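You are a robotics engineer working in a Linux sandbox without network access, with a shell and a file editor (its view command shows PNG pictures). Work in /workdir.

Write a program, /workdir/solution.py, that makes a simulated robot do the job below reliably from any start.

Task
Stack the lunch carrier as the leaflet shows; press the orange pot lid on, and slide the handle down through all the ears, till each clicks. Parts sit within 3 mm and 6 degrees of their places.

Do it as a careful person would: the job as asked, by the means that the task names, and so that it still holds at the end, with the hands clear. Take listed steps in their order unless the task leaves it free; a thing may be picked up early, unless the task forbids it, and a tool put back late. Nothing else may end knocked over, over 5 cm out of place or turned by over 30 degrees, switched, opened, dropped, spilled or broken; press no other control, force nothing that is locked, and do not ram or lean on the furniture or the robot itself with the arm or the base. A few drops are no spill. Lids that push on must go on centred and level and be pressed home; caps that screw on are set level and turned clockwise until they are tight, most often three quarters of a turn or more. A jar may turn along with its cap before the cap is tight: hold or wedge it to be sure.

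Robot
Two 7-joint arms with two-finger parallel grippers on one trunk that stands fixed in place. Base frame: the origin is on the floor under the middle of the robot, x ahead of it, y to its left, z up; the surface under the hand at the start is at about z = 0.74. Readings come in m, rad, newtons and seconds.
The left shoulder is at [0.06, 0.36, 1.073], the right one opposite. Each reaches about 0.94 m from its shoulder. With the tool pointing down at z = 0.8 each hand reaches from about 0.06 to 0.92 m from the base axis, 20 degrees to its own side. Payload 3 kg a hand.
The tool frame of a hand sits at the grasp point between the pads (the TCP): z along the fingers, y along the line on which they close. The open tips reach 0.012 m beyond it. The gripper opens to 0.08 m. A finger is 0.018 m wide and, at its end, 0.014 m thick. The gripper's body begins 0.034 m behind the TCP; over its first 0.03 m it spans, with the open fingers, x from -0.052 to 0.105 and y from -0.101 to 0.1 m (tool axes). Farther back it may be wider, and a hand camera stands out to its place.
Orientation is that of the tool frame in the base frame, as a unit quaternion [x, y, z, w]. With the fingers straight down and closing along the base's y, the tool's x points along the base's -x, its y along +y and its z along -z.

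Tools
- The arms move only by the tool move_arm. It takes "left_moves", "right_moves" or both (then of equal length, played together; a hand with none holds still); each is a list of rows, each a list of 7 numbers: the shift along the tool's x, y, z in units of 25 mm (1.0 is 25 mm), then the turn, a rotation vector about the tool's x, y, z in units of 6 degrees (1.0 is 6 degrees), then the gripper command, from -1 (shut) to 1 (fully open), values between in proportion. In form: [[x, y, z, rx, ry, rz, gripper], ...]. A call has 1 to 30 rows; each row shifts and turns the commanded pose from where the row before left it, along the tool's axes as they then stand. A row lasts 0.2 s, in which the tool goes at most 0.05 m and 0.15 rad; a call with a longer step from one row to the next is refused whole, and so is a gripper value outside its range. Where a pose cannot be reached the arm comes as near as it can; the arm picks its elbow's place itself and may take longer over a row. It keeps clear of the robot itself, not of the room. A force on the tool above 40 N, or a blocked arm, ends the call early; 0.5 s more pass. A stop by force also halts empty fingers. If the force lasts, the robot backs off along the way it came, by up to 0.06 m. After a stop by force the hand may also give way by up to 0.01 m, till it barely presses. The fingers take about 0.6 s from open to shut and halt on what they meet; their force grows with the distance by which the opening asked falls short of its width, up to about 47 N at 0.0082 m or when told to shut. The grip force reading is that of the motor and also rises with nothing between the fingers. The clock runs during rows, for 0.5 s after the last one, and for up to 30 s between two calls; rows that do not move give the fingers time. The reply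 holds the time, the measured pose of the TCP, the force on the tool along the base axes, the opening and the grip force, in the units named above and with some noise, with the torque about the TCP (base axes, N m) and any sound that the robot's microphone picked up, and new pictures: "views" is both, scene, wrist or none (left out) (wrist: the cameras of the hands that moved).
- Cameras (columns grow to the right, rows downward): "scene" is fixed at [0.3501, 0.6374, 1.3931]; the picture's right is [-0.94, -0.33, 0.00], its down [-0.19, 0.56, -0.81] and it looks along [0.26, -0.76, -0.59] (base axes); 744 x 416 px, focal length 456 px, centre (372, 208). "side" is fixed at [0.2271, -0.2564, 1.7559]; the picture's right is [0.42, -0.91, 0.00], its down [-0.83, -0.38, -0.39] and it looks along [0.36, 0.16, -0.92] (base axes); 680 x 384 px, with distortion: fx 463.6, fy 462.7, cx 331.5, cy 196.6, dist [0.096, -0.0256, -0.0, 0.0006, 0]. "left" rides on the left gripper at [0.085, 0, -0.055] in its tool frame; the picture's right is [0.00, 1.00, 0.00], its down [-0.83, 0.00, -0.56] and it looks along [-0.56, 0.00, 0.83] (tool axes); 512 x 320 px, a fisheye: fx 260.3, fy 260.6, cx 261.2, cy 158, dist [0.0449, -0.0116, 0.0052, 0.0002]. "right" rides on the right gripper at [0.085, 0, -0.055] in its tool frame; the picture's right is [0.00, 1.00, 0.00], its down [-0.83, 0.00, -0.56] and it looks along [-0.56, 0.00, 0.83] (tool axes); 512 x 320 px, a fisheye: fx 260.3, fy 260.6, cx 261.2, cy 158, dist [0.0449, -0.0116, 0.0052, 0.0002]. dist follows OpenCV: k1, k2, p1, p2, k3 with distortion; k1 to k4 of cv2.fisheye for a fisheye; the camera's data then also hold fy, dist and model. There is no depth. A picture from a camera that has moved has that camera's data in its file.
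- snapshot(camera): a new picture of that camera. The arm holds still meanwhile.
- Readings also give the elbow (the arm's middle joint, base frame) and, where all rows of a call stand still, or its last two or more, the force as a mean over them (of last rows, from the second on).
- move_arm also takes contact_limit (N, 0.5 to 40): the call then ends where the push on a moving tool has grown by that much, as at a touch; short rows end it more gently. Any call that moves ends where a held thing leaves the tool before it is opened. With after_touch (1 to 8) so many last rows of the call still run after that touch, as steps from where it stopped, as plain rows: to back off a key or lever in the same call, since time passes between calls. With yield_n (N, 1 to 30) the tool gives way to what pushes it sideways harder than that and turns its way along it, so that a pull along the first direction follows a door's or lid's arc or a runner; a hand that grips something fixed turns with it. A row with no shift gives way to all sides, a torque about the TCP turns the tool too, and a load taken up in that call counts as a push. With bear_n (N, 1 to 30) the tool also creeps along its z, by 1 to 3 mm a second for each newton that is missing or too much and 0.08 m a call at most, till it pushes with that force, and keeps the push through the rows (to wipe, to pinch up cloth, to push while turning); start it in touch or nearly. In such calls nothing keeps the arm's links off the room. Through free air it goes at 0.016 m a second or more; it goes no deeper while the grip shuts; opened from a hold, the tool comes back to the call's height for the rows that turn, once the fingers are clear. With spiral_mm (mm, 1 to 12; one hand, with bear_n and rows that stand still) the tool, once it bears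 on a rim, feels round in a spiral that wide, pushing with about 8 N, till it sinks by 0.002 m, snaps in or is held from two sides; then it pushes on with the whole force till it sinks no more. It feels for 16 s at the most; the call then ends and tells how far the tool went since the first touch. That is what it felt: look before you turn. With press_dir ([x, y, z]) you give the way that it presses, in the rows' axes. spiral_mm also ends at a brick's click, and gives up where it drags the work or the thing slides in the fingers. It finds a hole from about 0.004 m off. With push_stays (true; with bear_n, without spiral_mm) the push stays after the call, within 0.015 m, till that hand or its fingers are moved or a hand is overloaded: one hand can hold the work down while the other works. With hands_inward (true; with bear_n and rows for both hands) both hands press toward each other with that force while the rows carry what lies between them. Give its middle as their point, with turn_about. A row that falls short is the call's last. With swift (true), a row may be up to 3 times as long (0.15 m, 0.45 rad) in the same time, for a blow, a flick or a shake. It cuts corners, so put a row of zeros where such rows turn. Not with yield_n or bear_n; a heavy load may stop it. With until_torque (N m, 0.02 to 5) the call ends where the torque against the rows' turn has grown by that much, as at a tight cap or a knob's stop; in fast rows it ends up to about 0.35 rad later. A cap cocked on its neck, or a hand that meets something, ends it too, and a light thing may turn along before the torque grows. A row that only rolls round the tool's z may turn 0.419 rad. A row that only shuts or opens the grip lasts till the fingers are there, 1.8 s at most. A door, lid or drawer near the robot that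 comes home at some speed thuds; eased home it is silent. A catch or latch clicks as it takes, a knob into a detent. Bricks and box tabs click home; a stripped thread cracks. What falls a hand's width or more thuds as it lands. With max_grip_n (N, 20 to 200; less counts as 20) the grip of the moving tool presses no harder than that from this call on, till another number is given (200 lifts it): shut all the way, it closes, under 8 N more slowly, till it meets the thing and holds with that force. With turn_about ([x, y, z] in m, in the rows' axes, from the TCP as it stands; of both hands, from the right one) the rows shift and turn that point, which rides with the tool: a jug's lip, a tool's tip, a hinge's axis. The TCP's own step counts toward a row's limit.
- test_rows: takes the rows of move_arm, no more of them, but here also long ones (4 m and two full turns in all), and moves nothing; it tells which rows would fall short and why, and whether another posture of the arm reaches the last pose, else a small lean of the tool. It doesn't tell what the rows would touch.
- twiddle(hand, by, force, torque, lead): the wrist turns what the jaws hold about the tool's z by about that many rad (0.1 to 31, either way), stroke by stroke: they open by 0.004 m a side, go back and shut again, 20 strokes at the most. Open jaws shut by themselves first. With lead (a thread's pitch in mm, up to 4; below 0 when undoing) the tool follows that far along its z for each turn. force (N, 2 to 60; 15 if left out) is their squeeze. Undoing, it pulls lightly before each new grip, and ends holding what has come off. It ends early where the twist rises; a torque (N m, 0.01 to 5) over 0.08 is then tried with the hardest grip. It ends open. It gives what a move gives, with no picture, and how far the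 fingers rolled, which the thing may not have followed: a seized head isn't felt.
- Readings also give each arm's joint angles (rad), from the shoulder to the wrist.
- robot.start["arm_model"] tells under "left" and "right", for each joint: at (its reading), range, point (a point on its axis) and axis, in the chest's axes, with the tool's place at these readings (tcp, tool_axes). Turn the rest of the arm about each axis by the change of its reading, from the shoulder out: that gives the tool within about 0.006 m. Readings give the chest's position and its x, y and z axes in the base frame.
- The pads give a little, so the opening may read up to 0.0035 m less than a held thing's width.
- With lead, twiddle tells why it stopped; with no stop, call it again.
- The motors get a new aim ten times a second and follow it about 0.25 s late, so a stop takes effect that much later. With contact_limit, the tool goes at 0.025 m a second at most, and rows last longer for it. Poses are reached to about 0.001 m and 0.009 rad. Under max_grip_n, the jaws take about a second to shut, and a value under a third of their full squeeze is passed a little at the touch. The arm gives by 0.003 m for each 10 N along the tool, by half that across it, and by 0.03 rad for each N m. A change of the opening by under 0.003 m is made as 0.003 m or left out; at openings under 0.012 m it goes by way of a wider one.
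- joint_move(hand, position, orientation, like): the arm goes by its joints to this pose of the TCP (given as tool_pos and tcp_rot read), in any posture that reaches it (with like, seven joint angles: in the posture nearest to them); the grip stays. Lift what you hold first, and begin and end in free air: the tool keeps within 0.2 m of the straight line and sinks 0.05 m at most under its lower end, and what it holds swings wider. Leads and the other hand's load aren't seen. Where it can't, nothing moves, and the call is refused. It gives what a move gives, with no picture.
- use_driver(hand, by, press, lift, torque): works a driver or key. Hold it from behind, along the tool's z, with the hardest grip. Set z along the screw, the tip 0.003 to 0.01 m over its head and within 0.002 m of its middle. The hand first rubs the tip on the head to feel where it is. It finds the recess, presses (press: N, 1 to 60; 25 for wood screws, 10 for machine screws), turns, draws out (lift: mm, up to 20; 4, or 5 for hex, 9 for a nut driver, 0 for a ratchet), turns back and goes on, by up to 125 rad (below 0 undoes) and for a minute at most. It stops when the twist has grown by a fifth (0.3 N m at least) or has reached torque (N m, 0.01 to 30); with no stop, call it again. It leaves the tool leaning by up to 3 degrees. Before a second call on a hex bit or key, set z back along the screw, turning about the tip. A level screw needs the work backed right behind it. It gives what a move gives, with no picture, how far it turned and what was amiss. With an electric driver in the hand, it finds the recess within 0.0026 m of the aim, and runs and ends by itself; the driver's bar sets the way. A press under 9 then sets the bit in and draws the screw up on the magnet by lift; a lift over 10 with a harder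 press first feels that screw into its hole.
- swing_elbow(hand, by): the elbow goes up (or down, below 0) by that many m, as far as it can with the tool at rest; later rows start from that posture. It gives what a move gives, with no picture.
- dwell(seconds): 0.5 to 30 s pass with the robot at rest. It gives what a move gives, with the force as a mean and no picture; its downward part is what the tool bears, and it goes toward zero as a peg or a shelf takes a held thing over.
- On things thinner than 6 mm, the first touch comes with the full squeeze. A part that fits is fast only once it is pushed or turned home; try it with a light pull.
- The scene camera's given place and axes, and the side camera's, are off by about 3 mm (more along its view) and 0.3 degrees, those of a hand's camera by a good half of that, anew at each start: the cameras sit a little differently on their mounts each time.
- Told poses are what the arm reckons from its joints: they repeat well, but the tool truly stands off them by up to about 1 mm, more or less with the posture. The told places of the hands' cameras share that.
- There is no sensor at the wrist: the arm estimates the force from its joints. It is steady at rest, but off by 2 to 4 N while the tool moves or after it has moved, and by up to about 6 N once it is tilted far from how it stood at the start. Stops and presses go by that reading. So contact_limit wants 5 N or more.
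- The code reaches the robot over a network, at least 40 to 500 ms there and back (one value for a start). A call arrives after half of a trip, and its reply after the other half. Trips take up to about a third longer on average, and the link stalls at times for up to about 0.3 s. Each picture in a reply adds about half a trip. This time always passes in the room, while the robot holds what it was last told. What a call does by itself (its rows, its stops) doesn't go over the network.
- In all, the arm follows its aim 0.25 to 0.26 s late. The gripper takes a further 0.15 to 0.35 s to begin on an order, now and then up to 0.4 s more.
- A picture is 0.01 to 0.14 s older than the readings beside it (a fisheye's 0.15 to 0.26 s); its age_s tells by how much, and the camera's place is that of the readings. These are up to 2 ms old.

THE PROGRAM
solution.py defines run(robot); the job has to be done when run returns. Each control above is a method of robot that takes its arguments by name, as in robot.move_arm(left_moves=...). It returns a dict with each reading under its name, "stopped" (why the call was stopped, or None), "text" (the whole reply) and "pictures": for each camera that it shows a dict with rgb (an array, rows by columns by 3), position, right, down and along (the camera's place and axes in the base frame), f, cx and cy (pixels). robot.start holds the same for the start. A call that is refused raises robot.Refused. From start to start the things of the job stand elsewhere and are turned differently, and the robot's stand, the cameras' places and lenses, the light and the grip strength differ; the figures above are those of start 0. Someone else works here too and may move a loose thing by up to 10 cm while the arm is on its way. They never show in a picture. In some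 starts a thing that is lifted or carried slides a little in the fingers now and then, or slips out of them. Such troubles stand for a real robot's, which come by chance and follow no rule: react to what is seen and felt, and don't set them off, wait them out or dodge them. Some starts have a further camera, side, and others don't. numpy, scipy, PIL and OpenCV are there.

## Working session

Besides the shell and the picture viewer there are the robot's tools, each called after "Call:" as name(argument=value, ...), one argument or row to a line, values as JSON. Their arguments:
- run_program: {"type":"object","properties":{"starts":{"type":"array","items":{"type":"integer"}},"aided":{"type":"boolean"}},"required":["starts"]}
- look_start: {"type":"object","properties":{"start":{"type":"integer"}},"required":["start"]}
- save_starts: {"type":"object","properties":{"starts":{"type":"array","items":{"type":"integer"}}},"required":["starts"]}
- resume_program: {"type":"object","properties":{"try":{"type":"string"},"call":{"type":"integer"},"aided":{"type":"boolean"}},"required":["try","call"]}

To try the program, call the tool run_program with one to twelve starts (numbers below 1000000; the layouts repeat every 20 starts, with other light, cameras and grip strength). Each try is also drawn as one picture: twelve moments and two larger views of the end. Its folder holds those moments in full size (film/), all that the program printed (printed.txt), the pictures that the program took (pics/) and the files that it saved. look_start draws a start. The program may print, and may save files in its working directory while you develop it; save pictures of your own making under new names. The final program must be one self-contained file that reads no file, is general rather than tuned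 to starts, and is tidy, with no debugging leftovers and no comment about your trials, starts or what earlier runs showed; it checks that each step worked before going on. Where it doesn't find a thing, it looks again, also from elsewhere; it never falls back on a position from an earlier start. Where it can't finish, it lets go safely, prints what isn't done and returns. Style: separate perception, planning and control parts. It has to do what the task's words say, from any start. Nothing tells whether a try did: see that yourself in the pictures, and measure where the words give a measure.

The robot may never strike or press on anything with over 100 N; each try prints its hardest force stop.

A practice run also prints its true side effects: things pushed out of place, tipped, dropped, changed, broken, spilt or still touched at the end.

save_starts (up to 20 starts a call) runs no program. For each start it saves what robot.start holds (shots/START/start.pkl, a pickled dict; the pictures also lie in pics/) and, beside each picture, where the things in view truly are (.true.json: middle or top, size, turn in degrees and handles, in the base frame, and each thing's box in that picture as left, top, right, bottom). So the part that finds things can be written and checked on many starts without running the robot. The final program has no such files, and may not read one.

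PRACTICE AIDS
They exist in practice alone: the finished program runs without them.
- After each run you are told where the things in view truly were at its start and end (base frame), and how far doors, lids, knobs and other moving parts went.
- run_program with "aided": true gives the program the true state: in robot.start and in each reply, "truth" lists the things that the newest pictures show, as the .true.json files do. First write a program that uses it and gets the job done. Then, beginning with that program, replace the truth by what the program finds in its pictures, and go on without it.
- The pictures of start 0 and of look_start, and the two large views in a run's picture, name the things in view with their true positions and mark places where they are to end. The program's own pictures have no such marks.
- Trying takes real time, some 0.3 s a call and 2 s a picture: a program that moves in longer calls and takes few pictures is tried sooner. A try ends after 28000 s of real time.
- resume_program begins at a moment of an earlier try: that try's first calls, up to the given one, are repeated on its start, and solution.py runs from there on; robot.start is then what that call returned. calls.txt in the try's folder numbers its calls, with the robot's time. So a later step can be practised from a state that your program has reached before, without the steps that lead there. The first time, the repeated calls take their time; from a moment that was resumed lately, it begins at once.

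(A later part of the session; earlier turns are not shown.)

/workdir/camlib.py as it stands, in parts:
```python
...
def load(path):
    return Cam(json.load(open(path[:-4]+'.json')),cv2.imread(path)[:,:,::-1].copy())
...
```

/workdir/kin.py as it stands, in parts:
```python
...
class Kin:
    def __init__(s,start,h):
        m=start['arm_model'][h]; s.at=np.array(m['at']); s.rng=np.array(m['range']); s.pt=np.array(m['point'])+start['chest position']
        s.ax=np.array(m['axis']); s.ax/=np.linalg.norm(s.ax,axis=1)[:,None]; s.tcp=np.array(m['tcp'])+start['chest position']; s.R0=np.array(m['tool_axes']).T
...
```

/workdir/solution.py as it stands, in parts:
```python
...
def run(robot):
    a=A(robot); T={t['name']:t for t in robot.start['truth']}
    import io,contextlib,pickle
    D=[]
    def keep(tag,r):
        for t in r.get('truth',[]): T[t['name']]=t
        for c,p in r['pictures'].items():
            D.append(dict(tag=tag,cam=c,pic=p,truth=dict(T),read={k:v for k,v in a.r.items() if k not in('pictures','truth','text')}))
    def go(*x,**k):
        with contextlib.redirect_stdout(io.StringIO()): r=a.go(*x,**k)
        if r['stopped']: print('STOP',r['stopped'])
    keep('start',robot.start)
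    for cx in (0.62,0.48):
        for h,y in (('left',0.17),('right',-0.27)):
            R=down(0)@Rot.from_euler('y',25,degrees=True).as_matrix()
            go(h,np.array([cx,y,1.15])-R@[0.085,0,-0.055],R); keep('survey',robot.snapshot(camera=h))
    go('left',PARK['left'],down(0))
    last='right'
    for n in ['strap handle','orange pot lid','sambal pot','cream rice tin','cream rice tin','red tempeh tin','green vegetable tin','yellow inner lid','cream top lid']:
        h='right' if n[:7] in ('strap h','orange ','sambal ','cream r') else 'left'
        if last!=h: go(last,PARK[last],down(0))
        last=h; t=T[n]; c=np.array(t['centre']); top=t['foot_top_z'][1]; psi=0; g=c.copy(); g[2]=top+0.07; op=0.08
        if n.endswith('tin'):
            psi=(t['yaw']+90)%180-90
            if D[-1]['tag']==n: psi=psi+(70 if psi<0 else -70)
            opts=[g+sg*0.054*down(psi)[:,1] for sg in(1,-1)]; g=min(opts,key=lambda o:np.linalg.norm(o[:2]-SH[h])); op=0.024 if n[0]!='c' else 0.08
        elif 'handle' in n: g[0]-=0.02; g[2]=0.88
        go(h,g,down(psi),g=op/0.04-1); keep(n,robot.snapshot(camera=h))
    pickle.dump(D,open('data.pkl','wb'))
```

View /workdir/tmp/a.png

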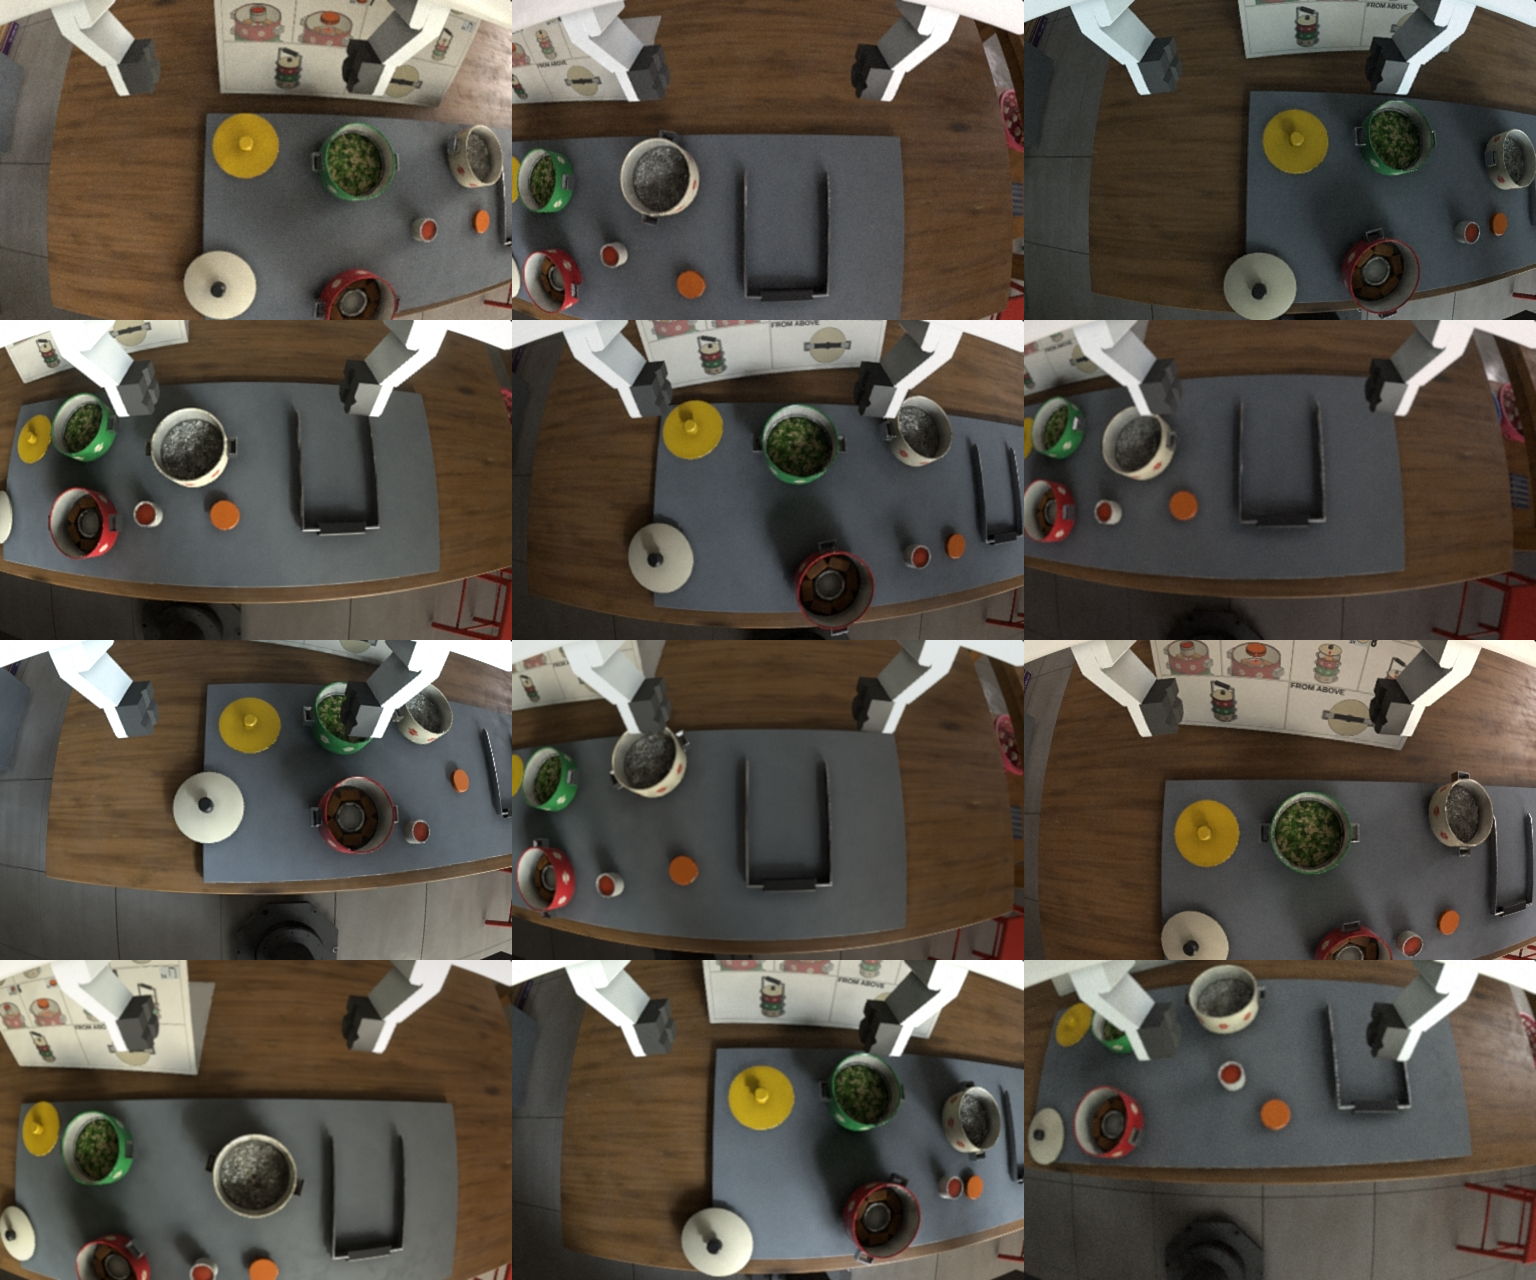

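```bash
mkdir -p /workdir/src; cd /workdir/src; cat > 10_head.py <<'E'
"""Stacks the lunch carrier in the leaflet's order and slides its handle home.

The file has four parts: geometry and the shapes of the parts, perception (hand
cameras), planning (reach, grasps, free spots) and control (hands and steps).
Poses are 4x4 matrices in the base frame; units are m, rad and N.
"""
from collections import namedtuple

import cv2
import numpy as np
from scipy.spatial.transform import Rotation


# =============================================================================
# Geometry
# =============================================================================

X, Y, Z = np.eye(3)
deg = np.radians


def frame(position=(0, 0, 0), rotation=None):
    pose = np.eye(4)
    pose[:3, 3] = position
    if rotation is not None:
        pose[:3, :3] = rotation
    return pose


def shift(x=0.0, y=0.0, z=0.0):
    return frame((x, y, z))


def turn(axis, angle=1.0):
    return frame(rotation=Rotation.from_rotvec(np.multiply(axis, angle)).as_matrix())


def inverse(pose):
    return frame(-pose[:3, :3].T @ pose[:3, 3], pose[:3, :3].T)


def apply(pose, points):
    return np.asarray(points) @ pose[:3, :3].T + pose[:3, 3]


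def rotvec(pose):
    return Rotation.from_matrix(pose[:3, :3]).as_rotvec()


def nudged(pose, twist):
    """The pose shifted by twist[:3] and turned about its origin by twist[3:], in its own axes."""
    return pose @ shift(*twist[:3]) @ turn(twist[3:])


def twist_between(a, b):
    step = inverse(a) @ b
    return np.r_[step[:3, 3], rotvec(step)]


def raised(pose, height):
    return shift(z=height) @ pose


def at_height(pose, height):
    return raised(pose, height - pose[2, 3])


def upright(position, yaw=0.0):
    return frame(position) @ turn(Z, yaw)


def pointing_down(position, yaw=0.0):
    """A tool pose with the fingers down; at yaw 0 the hand's camera looks ahead."""
    return upright(position, yaw) @ turn(Y, np.pi)


def yaw_of(pose):
    """The heading of a part or tool, taken from its y axis."""
    return np.arctan2(-pose[0, 1], pose[1, 1])


def tilt_of(pose):
    return np.arccos(np.clip(pose[2, 2], -1, 1))


def wrap(angle, period=2 * np.pi):
    return (angle + period / 2) % period - period / 2


def flat_distance(a, b):
    return float(np.linalg.norm(a[:2, 3] - b[:2, 3]))


def radial(angles):
    return np.stack([np.cos(angles), np.sin(angles), np.zeros_like(angles)], -1)


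def box_corners(low, high):
    return np.array([[x, y, z] for x in (low[0], high[0]) for y in (low[1], high[1])
                     for z in (low[2], high[2])])


E
cat > 20_shapes.py <<'E'
# =============================================================================
# The parts: their measures and the edges that they show to a camera
# =============================================================================

# Colour weights: the weighted sum of R, G and B is high on a surface of that colour.
RED = np.array([1.0, -1.0, 0.0])
GREEN = np.array([-1.0, 1.0, 0.0])
YELLOW = np.array([0.35, 0.35, -0.7])
ORANGE = np.array([0.7, 0.0, -0.7])
LIGHT = np.array([0.25, 0.25, 0.15])
DARK = -2 * LIGHT
STEEL = np.zeros(3)  # mirrors its surroundings: any change of colour counts as its edge


def edge_points(points, along, inward, colour):
    """Rows of 12 numbers: a point, the edge's direction, the way to the coloured side, its colour."""
    return np.hstack([np.broadcast_to(a, np.shape(points)) for a in (points, along, inward, colour)])


def line_edge(start, end, inward, colour, spacing=0.003):
    start, end = np.asarray(start, float), np.asarray(end, float)
    length = np.linalg.norm(end - start)
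    count = max(2, int(length / spacing))
    steps = (np.arange(count) + 0.5) / count
    return edge_points(start + steps[:, None] * (end - start), (end - start) / length, inward, colour)


def circle_edge(eye, radius, height, colour, side="all", coloured_outside=False):
    """A circle round the z axis, or the arc of it that is "near" to or "far" from the eye."""
    out = radial(np.linspace(0, 2 * np.pi, int(40 + 1200 * radius), endpoint=False))
    if side != "all":
        out = out[(out @ eye > radius) == (side == "near")]
    return edge_points(radius * out + height * Z, np.cross(Z, out), out if coloured_outside else -out, colour)


def cylinder_outline(eye, radius, low, high, colour, with_foot=True):
    edges = [circle_edge(eye, radius, high, colour, "far")]
    if with_foot:
        edges.append(circle_edge(eye, radius, low, colour, "near"))
    distance = np.hypot(eye[0], eye[1])
    if distance > 1.1 * radius and high - low > 0.008:
        for sign in (-1, 1):
            out = radial(np.arctan2(eye[1], eye[0]) + sign * np.arccos(radius / distance))
            edges.append(line_edge(radius * out + low * Z, radius * out + high * Z, -out, colour, 0.004))
    return np.vstack(edges)


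def box_edges(eye, low, high, colour, axes=(0, 1, 2), spacing=0.004):
    """The edges of a box along the given axes: its outline, and of steel also the creases."""
    low, high = np.asarray(low, float), np.asarray(high, float)
    edges = [np.zeros((0, 12))]
    for axis in axes:
        a, b = (axis + 1) % 3, (axis + 2) % 3
        for end_a, sign_a in ((low, -1), (high, 1)):
            for end_b, sign_b in ((low, -1), (high, 1)):
                faces_seen = int(sign_a * (eye[a] - end_a[a]) > 0) + int(sign_b * (eye[b] - end_b[b]) > 0)
                if faces_seen == 1 or (faces_seen == 2 and not colour.any()):
                    start, end, inward = low.copy(), high.copy(), np.zeros(3)
                    start[[a, b]] = end[[a, b]] = end_a[a], end_b[b]
                    inward[[a, b]] = -sign_a, -sign_b
                    edges.append(line_edge(start, end, inward, colour, spacing))
    return np.vstack(edges)


Cylinder = namedtuple("Cylinder", "radius low high")


def hidden_by(cylinder, eye, points):
    """Which sight lines from the eye to the points cross the wall or the floor of a cylinder."""
    ray = points - eye
    a = np.maximum((ray[:, :2] ** 2).sum(1), 1e-12)
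    b = ray[:, :2] @ eye[:2]
    square = b * b - a * (eye[:2] @ eye[:2] - cylinder.radius ** 2)
    hidden = np.zeros(len(points), bool)
    for sign in (-1, 1):
        t = (-b + sign * np.sqrt(np.maximum(square, 0))) / a
        z = eye[2] + t * ray[:, 2]
        hidden |= (square > 0) & (t > 0) & (t < 0.985) & (z > cylinder.low) & (z < cylinder.high)
    t = (cylinder.low - eye[2]) / np.where(abs(ray[:, 2]) > 1e-9, ray[:, 2], 1e-9)
    on_floor = np.linalg.norm(eye[:2] + t[:, None] * ray[:, :2], axis=1) < cylinder.radius
    return hidden | (on_floor & (t > 0) & (t < 0.985))


class RoundPart:
    """A part that is round about its z axis, with its origin in the middle of its foot."""

    has_ears = False

    def __init__(self, name, hue, colour):
        self.name, self.hue, self.colour = name, hue, colour

    def __repr__(self):
        return self.name


class Tin(RoundPart):
    """A tin; its ears lie on its x axis, and a flower is painted every 60 degrees from there."""

    radius, height, inner_radius, foot = 0.055, 0.054, 0.0526, 0.006
    ear_reach, ear_half_width, ear_low, ear_high = 0.0705, 0.0127, 0.0255, 0.0415
    flower_height = 0.027
    solids = [Cylinder(radius, foot, height)]
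    has_ears = True

    def edges(self, eye):
        rim_side = "near" if self.hue == "cream" else "all"
        return np.vstack([cylinder_outline(eye, self.radius, self.foot, self.height, self.colour),
                          circle_edge(eye, self.inner_radius, self.height, self.colour, rim_side, True)])

    def ear_edges(self, eye):
        edges = []
        for sign in (-1, 1):
            near, far = sorted((sign * self.radius, sign * self.ear_reach))
            low, high = (near, -self.ear_half_width, self.ear_low), (far, self.ear_half_width, self.ear_high)
            edges.append(box_edges(eye, low, high, STEEL, spacing=0.002))
        edges = np.vstack(edges)
        clear_of_wall = abs(edges[:, 0]) > self.radius + 0.0015
        return edges[clear_of_wall & ~hidden_by(Cylinder(self.radius + 0.001, 0, self.height), eye, edges[:, :3])]


class InnerLid(RoundPart):
    radius, height, thickness, knob_radius = 0.0515, 0.019, 0.002, 0.0105
    solids = [Cylinder(radius, 0, thickness), Cylinder(knob_radius, thickness, height)]

    def edges(self, eye):
        return cylinder_outline(eye, self.radius, 0, self.thickness, self.colour)


class TopLid(RoundPart):
    radius, height, foot, brim, knob_radius, knob_low = 0.055, 0.033, 0.006, 0.008, 0.0107, 0.016
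    solids = [Cylinder(radius, foot, brim), Cylinder(knob_radius, knob_low, height)]

    def edges(self, eye):
        return np.vstack([cylinder_outline(eye, self.radius, self.foot, self.brim, self.colour),
                          cylinder_outline(eye, self.knob_radius, self.knob_low, self.height - 0.002, DARK)])


class Pot(RoundPart):
    radius, height, inner_radius = 0.019, 0.028, 0.0165
    solids = [Cylinder(radius, 0, height)]

    def edges(self, eye):
        return np.vstack([cylinder_outline(eye, self.radius, 0, self.height, self.colour),
                          circle_edge(eye, self.inner_radius, self.height, -RED, "near", True)])


class PotLid(RoundPart):
    radius, height = 0.022, 0.011
    solids = [Cylinder(radius, 0, height)]

    def edges(self, eye):
        return cylinder_outline(eye, self.radius, 0, self.height, self.colour)


class Handle:
    """The strap handle. Origin: the middle of its grip; x along the grip, the legs along -z."""

    name, has_ears, solids = "handle", False, []
    half_span, strap, half_width, leg_length = 0.0625, 0.003, 0.007, 0.192
    grip = np.array([0.039, 0.0075, 0.009])  # half measures

    def __repr__(self):
        return self.name

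    def edges(self, eye):
        edges = [box_edges(eye, -self.grip, self.grip, DARK, spacing=0.002)]
        half = self.strap / 2
        for sign in (-1, 1):
            x = sign * self.half_span
            edges.append(box_edges(eye, (x - half, -self.half_width, 0.010 - self.leg_length),
                                   (x + half, self.half_width, -half), STEEL, axes=[2], spacing=0.005))
            near, far = sorted((sign * self.grip[0], x))
            edges.append(box_edges(eye, (near, -self.half_width, -half), (far, self.half_width, half),
                                   STEEL, axes=[0]))
        return np.vstack(edges)


CREAM_TIN = Tin("cream tin", "cream", LIGHT)
GREEN_TIN = Tin("green tin", "green", GREEN)
RED_TIN = Tin("red tin", "red", RED)
INNER_LID = InnerLid("yellow inner lid", "yellow", YELLOW)
TOP_LID = TopLid("cream top lid", "cream", LIGHT)
POT = Pot("sambal pot", "cream", LIGHT)
POT_LID = PotLid("orange pot lid", "orange", ORANGE)
HANDLE = Handle()
PARTS = [CREAM_TIN, GREEN_TIN, INNER_LID, RED_TIN, POT, POT_LID, TOP_LID, HANDLE]


E
cat > 30_view.py <<'E'
# =============================================================================
# Perception
# =============================================================================

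def gripper_blocks(opening):
    """Corners (tool frame) of convex blocks that cover the gripper as its own camera sees it."""
    blocks = [box_corners((-0.02, -0.10, -0.045), (0.02, 0.10, -0.034))]
    for sign in (-1, 1):
        place = shift(y=sign * opening / 2) @ np.diag([1, sign, 1, 1])
        pad = box_corners((-0.0095, -0.0005, -0.007), (0.0095, 0.0155, 0.0125))
        bend = box_corners((-0.011, 0.008, -0.008), (0.011, 0.016, -0.006))
        root = box_corners((-0.011, 0.012, -0.036), (0.011, 0.028, -0.022))
        blocks += [apply(place, pad), apply(place, np.vstack([bend, root]))]
    return blocks


class View:
    """A picture of a hand camera. `mount` is the shared correction of that camera's told pose."""

    def __init__(self, picture, tool, opening, mount):
        self.rgb = cv2.GaussianBlur(np.asarray(picture["rgb"], np.float32), (0, 0), 0.7)
        u, _, vt = np.linalg.svd(np.array([picture["right"], picture["down"], picture["along"]], float).T)
        self.told = frame(picture["position"], u @ vt)
        self.focal = np.array([picture["f"], picture.get("fy", picture["f"])])
        self.centre = np.array([picture["cx"], picture["cy"]])
        self.distortion = np.array(picture.get("dist", np.zeros(4)), float)[:4]
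        self.tool, self.opening, self.mount = tool, opening, mount
        self._free = None

    @property
    def pose(self):
        return nudged(self.told, self.mount)

    def pixels(self, points):
        local = apply(inverse(self.pose), points)
        off_axis = np.hypot(local[..., 0], local[..., 1]) + 1e-12
        angle = np.arctan2(off_axis, local[..., 2])
        bent = angle * np.polyval([*self.distortion[::-1], 1], angle ** 2)
        return local[..., :2] * (bent / off_axis)[..., None] * self.focal + self.centre

    def sample(self, pixels, image=None):
        """The picture (or a map of its size) at a 2D array of pixel positions."""
        pixels = pixels.astype(np.float32)
        return cv2.remap(self.rgb if image is None else image, pixels[..., 0], pixels[..., 1], cv2.INTER_LINEAR)

    @property
    def free(self):
        """1 where the picture shows the room, 0 on the gripper and at the border."""
        if self._free is None:
            mask = np.ones(self.rgb.shape[:2], np.uint8)
            for block in gripper_blocks(self.opening):
                fine = (block[:, None] + np.linspace(0, 1, 9)[:, None, None, None] * (block - block[:, None]))
                outline = np.clip(self.pixels(apply(self.tool, fine.reshape(-1, 3))), -2000, 2000)
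                cv2.fillConvexPoly(mask, cv2.convexHull(outline.round().astype(np.int32)), 0)
            mask = cv2.erode(mask, np.ones((7, 7), np.uint8), borderType=cv2.BORDER_CONSTANT, borderValue=0)
            self._free = mask.astype(np.float32)
        return self._free

    def shows(self, points, others=()):
        """Which points are in the picture and hidden neither by the gripper nor by other parts."""
        if not len(points):
            return np.zeros(0, bool)
        seen = self.sample(self.pixels(points)[None], self.free)[0] > 0.5
        eye = self.pose[:3, 3]
        for part, pose in others:
            into = inverse(pose)
            for solid in part.solids:
                padded = Cylinder(solid.radius + 0.001, solid.low, solid.high)
                seen &= ~hidden_by(padded, apply(into, eye), apply(into, points))
        return seen


def edge_profiles(view, edges, pose, offsets):
    """The strength of each model edge in the picture, at offsets (px) across it.

    Also gives how far each point would move across its edge (px) for each metre it is shifted.
    """
    points = apply(pose, edges[:, :3])
    pixels = view.pixels(points)
    slopes = np.stack([view.pixels(points + 1e-5 * axis) - pixels for axis in np.eye(3)], -1) / 1e-5
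    along = np.einsum("nij,nj->ni", slopes, edges[:, 3:6] @ pose[:3, :3].T)
    inward = np.einsum("nij,nj->ni", slopes, edges[:, 6:9] @ pose[:3, :3].T)
    along /= np.linalg.norm(along, axis=1, keepdims=True) + 1e-9
    across = along[:, ::-1] * [1, -1]
    across *= np.where((across * inward).sum(1) < 0, -1, 1)[:, None]
    line = pixels[:, None] + offsets[None, :, None] * across[:, None]
    change = sum(view.sample(line + 0.75 * across[:, None] + k * along[:, None])
                 - view.sample(line - 0.75 * across[:, None] + k * along[:, None]) for k in (-1, 0, 1)) / 4.5
    colour = edges[:, 9:12]
    strength = np.where(colour.any(1)[:, None], np.einsum("nkc,nc->nk", change, colour),
                        np.linalg.norm(change, axis=2) / 1.7)
    return strength, np.einsum("ni,nij->nj", across, slopes)


EDGE_LEVEL = 2.0  # grey levels per pixel at which an edge counts half


def match_edges(view, edges, pose, reach):
    """For each model edge point: the offset (px) of the picture's edge, a weight, and the slope."""
    offsets = np.arange(-reach - 0.5, reach + 0.51, 0.5)
    strength, slopes = edge_profiles(view, edges, pose, offsets)
    before, middle, after = strength[:, :-2], strength[:, 1:-1], strength[:, 2:]
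    peaks = np.where((middle > before) & (middle >= after), np.maximum(middle, 0), 0)
    best = (np.sqrt(peaks) * np.exp(-0.5 * (offsets[1:-1] / reach) ** 2)).argmax(1)
    before, middle, after, peak = (a[np.arange(len(best)), best] for a in (before, middle, after, peaks))
    fine = 0.25 * (after - before) / np.maximum(2 * middle - before - after, 1e-6)
    return offsets[1:-1][best] + np.clip(fine, -0.25, 0.25), peak ** 2 / (peak ** 2 + EDGE_LEVEL ** 2), slopes


def twist_rows(pose, points, slopes):
    """How the points move across their edges when they ride with a twist of the pose."""
    local = slopes @ pose[:3, :3]
    return np.hstack([local, np.cross(apply(inverse(pose), points), local)])


class Track:
    """A shape that is being fitted to pictures, held loosely (by `spread`) at its expected pose."""

    def __init__(self, edges_of, pose, views, spread, others=(), behind_gripper=True):
        self.edges_of, self.expected, self.pose, self.views = edges_of, pose, pose, views
        self.spread, self.others, self.behind_gripper = np.asarray(spread, float), others, behind_gripper
        self.support = self.share = 0.0

    def visible_edges(self, view, pose):
        edges = self.edges_of(apply(inverse(pose), view.pose[:3, 3]))
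        if not self.behind_gripper:
            return edges, 1.0
        seen = view.shows(apply(pose, edges[:, :3]), self.others)
        return edges[seen], seen.mean() if len(seen) else 0.0

    def measure(self, reach):
        """Offsets, weights and their slopes by the shape's and by the camera's twist."""
        found, self.share = [np.zeros((0, 14))], 0.0
        for view in self.views:
            edges, share = self.visible_edges(view, self.pose)
            self.share = max(self.share, share)
            if len(edges) > 3:
                offsets, weights, slopes = match_edges(view, edges, self.pose, reach)
                points = apply(self.pose, edges[:, :3])
                found.append(np.column_stack([offsets, weights, twist_rows(self.pose, points, slopes),
                                              -twist_rows(view.pose, points, slopes)]))
        found = np.vstack(found)
        self.support = float(np.mean(found[:, 1] * (abs(found[:, 0]) < 1.2))) if len(found) else 0.0
        return found


MOUNT_SPREAD = np.array([0.003] * 3 + [0.005] * 3)


def fit(tracks, reaches=(8, 5, 3, 2), mount=None):
    """Moves the tracks (and the camera's mount, if given) until their edges lie on the pictures'."""
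    size = 6 * len(tracks) + 6
    for reach in reaches:
        data, blocks = [], []
        for index, track in enumerate(tracks):
            data.append(track.measure(reach))
            block = np.zeros((len(data[-1]), size))
            block[:, 6 * index:6 * index + 6] = data[-1][:, 2:8]
            if mount is not None:
                block[:, -6:] = data[-1][:, 8:]
            blocks.append(block)
        (offsets, weights), rows = np.vstack(data)[:, :2].T, np.vstack(blocks)
        stiffness = np.concatenate([t.spread for t in tracks] + [MOUNT_SPREAD]) ** -2
        strayed = np.concatenate([twist_between(t.expected, t.pose) for t in tracks]
                                 + [np.zeros(6) if mount is None else mount])
        step = np.zeros(size)
        for scale in np.geomspace(reach, max(0.5, reach / 5), 5):
            robust = weights / (1 + ((offsets - rows @ step) / scale) ** 2) ** 2
            step = np.linalg.solve(rows.T @ (rows * robust[:, None]) + np.diag(stiffness),
                                   rows.T @ (robust * offsets) - stiffness * strayed)
        for index, track in enumerate(tracks):
            track.pose = nudged(track.pose, step[6 * index:6 * index + 6])
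        if mount is not None:
            mount += step[-6:]
    for track in tracks:
        track.measure(2)


E
cd ..; cat > dev.py <<'E'
import glob,pickle,types,sys
_m={}
exec(compile(''.join(open(f).read() for f in sorted(glob.glob('/workdir/src/*.py'))),'/workdir/tmp/built.py','exec'),_m)
open('/workdir/tmp/built.py','w').write(''.join(open(f).read() for f in sorted(glob.glob('/workdir/src/*.py'))))
globals().update({k:v for k,v in _m.items() if not k.startswith('__')})
np.set_printoptions(precision=2,suppress=True,linewidth=170)
NAMES={'cream rice tin':CREAM_TIN,'green vegetable tin':GREEN_TIN,'red tempeh tin':RED_TIN,'yellow inner lid':INNER_LID,'cream top lid':TOP_LID,'sambal pot':POT,'orange pot lid':POT_LID,'strap handle':HANDLE}
def true_poses(T):
    out={}
    for n,t in T.items():
        if n not in NAMES: continue
        p=NAMES[n]; c=np.array(t['centre'])
        if p is HANDLE: out[p]=upright([c[0],c[1],0.7595],deg(t['yaw']))@turn(X,np.pi/2)@shift(z=0.0915)
        else:
            if t['tilt']>2: continue
            out[p]=upright([c[0],c[1],t['foot_top_z'][0]],deg(t['yaw']))
    return out
def tool_of(r,h): return frame(r[h+'_tool_pos'],Rotation.from_quat(r[h+'_tcp_rot']).as_matrix())
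def dataset(pattern='runs/006_start*/data.pkl'):
    for f in sorted(glob.glob(pattern)):
        D=[d for d in pickle.load(open(f,'rb')) if d['cam'] in('left','right')]; M={'left':np.zeros(6),'right':np.zeros(6)}
        for d in D:
            d['view']=View(d['pic'],tool_of(d['read'],d['cam']),d['read'][d['cam']+'_opening'],M[d['cam']]); d['poses']=true_poses(d['truth'])
        yield f.split('/')[1],D,M
def draw(view,tracks,scale=2,mask=True):
    im=cv2.resize(np.clip(view.rgb,0,255).astype(np.uint8),None,fx=scale,fy=scale,interpolation=cv2.INTER_CUBIC)
    if mask:
        m=cv2.resize(view.free,None,fx=scale,fy=scale,interpolation=cv2.INTER_NEAREST); im[cv2.Canny((m*255).astype(np.uint8),50,100)>0]=(0,120,255)
    for t in tracks:
        e,_=t.visible_edges(view,t.pose)
        if len(e):
            for u in (view.pixels(apply(t.pose,e[:,:3]))+0.5)*scale-0.5: cv2.circle(im,tuple(int(round(k*16)) for k in u),12,(255,0,255),-1,cv2.LINE_AA,4)
    return im[::-1,::-1]
def save(ims,cols,path='tmp/a.png'):
    ims=list(ims)
    while len(ims)%cols: ims.append(np.zeros_like(ims[0]))
    cv2.imwrite(path,np.vstack([np.hstack(ims[j:j+cols]) for j in range(0,len(ims),cols)])[:,:,::-1])
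E
cat > t5.py <<'E'
from dev import *
acc=[];CAL={};ims=[]
for name,D,M in dataset():
    for h in M:
        groups={}
        for d in D:
            if d['cam']!=h: continue
            for p,T in d['poses'].items():
                if p in (HANDLE,POT,TOP_LID) or (d['tag']!='survey' and NAMES.get(d['tag']) is not p) : continue
                if name in('006_start22','006_start28') and p in (CREAM_TIN,GREEN_TIN): continue
                groups.setdefault(p,(T,[]))[1].append(d['view'])
        o=D[-1]['poses']
        tr=[Track(p.edges,T,V,[0.0003,0.0003,0.0001,1e-4,1e-4,1e-4],[(q,U) for q,U in o.items() if q is not p]) for p,(T,V) in groups.items()]
        fit(tr,(12,10,8,5,3,2,2),M[h]); CAL[name,h]=M[h].copy()
        print(name,h,M[h]*1000,np.array([t.support for t in tr]))
        for d in D:
            v=d['view']; v._free=None
            if d['cam']==h and d['tag']=='survey':
                yy,zz=np.meshgrid(np.arange(-0.075,0.075,0.0001),np.arange(-0.04,0.02,0.0001))
                acc.append(v.sample(v.pixels(apply(v.tool,np.stack([0*yy+0.009,-yy,zz],-1)))))
    if name=='006_start26':
        for d in D[2:]:
            if d['tag']!='survey': ims.append(draw(d['view'],[Track(p.edges,T,[],np.ones(6)) for p,T in d['poses'].items() if p is NAMES[d['tag']]],1.2))
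pickle.dump(CAL,open('tmp/cal.pkl','wb'))
print(np.mean(list(CAL.values()),0)*1000,np.std(list(CAL.values()),0)*1000)
m=np.mean(acc,0).astype(np.uint8)
for k in range(0,1500,50): cv2.line(m,(k,590 if k%100==50 else 595),(k,599),(255,255,0))
for k in range(0,600,50): cv2.line(m,(740,k),(760 if k%100==0 else 750,k),(255,255,0))
cv2.imwrite('tmp/b.png',m[:,:,::-1]); np.save('tmp/fing.npy',np.mean(acc,0)); save(ims,3)
E
time python3 t5.py
```

```text
006_start20 left [-0.24  0.47 -0.27  3.44 -1.23  1.5 ] [0.77 0.7  0.74 0.57 0.69]
006_start20 right [ 0.83  0.5   0.55 -1.78 -0.1   1.26] [0.93 0.69 0.99 0.76 0.86]
006_start21 left [ 0.83  0.31 -0.8   1.25  6.37 -0.94] [0.91 0.72 0.89 0.8  0.64]
006_start21 right [-1.47  2.47 -1.13 -1.08  5.41 -1.04] [0.92 0.64 0.97 0.71 0.94]
006_start22 left [-0.83 -0.84  0.9  -4.85  4.11  0.98] [0.89 0.66 0.31]
006_start22 right [ 0.71 -0.19  2.23 -0.76 -0.16  5.46] [0.99 0.76 0.88]
006_start23 left [ 0.51  2.23 -0.1  -1.75 -3.42 -4.09] [0.84 0.7  0.98 0.78 0.61]
006_start23 right [-0.29  0.15 -0.64 -0.19 -0.39  3.08] [0.92 0.72 0.99 0.73 0.83]
006_start24 left [ 1.17 -0.76  0.02 -5.99  2.53 -6.31] [0.78 0.71 0.99 0.64 0.64]
006_start24 right [ 2.77  0.16 -3.12 -4.39 -7.14  4.28] [0.92 0.66 0.99 0.72 0.96]
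006_start25 left [ 1.46  0.5   1.04 -2.65  0.31 -2.39] [0.84 0.67 0.98 0.67 0.79]
006_start25 right [ 0.16 -0.32 -0.12 -2.32 -1.8   1.61] [0.91 0.59 0.98 0.66 0.93]
006_start26 left [ 0.4   1.19 -0.43 -3.01 -2.07 -1.15] [0.89 0.7  0.96 0.71 0.67]
006_start26 right [ 0.11  0.76 -0.65 -3.92 -1.74  2.53] [0.94 0.71 0.99 0.72 0.89]
006_start27 left [ 1.18 -1.42  4.6  -4.74  3.52  0.3 ] [0.87 0.62 0.99 0.69 0.66]
006_start27 right [-0.8  -1.85 -0.4  -9.75  2.98  3.58] [0.92 0.61 0.7  0.69 0.9 ]
006_start28 left [ 1.73 -0.2   1.61  0.26 -1.54  1.02] [0.99 0.72 0.67]
006_start28 right [ 0.2   0.78 -3.38 -3.23 -4.22  1.5 ] [0.54 0.78 0.98]
006_start29 left [ 0.14  0.15 -2.63 -1.45 -0.07 -4.37] [0.82 0.63 0.99 0.72 0.61]
006_start29 right [-0.04 -0.97  0.15  1.16 -0.05 -1.15] [0.94 0.64 0.99 0.72 0.85]
006_start32 left [ 2.35 -0.33  1.01 -2.44 -3.29  4.05] [0.71 0.64 0.99 0.69 0.62]
006_start32 right [ 0.61 -0.33  0.08 -4.72 -6.92  5.71] [0.9  0.59 0.99 0.63 0.82]
006_start34 left [-0.93 -0.37 -0.6  -1.79  4.4  -2.  ] [0.82 0.66 0.98 0.61 0.42]
006_start34 right [ 1.38  1.47  0.92 -2.99 -8.65 -4.12] [0.93 0.57 0.97 0.64 0.87]
[ 0.5   0.15 -0.05 -2.4  -0.55  0.39] [1.01 1.01 1.64 2.66 3.85 3.16]
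real	0m17.876s
user	0m22.237s
sys	0m2.905s
```

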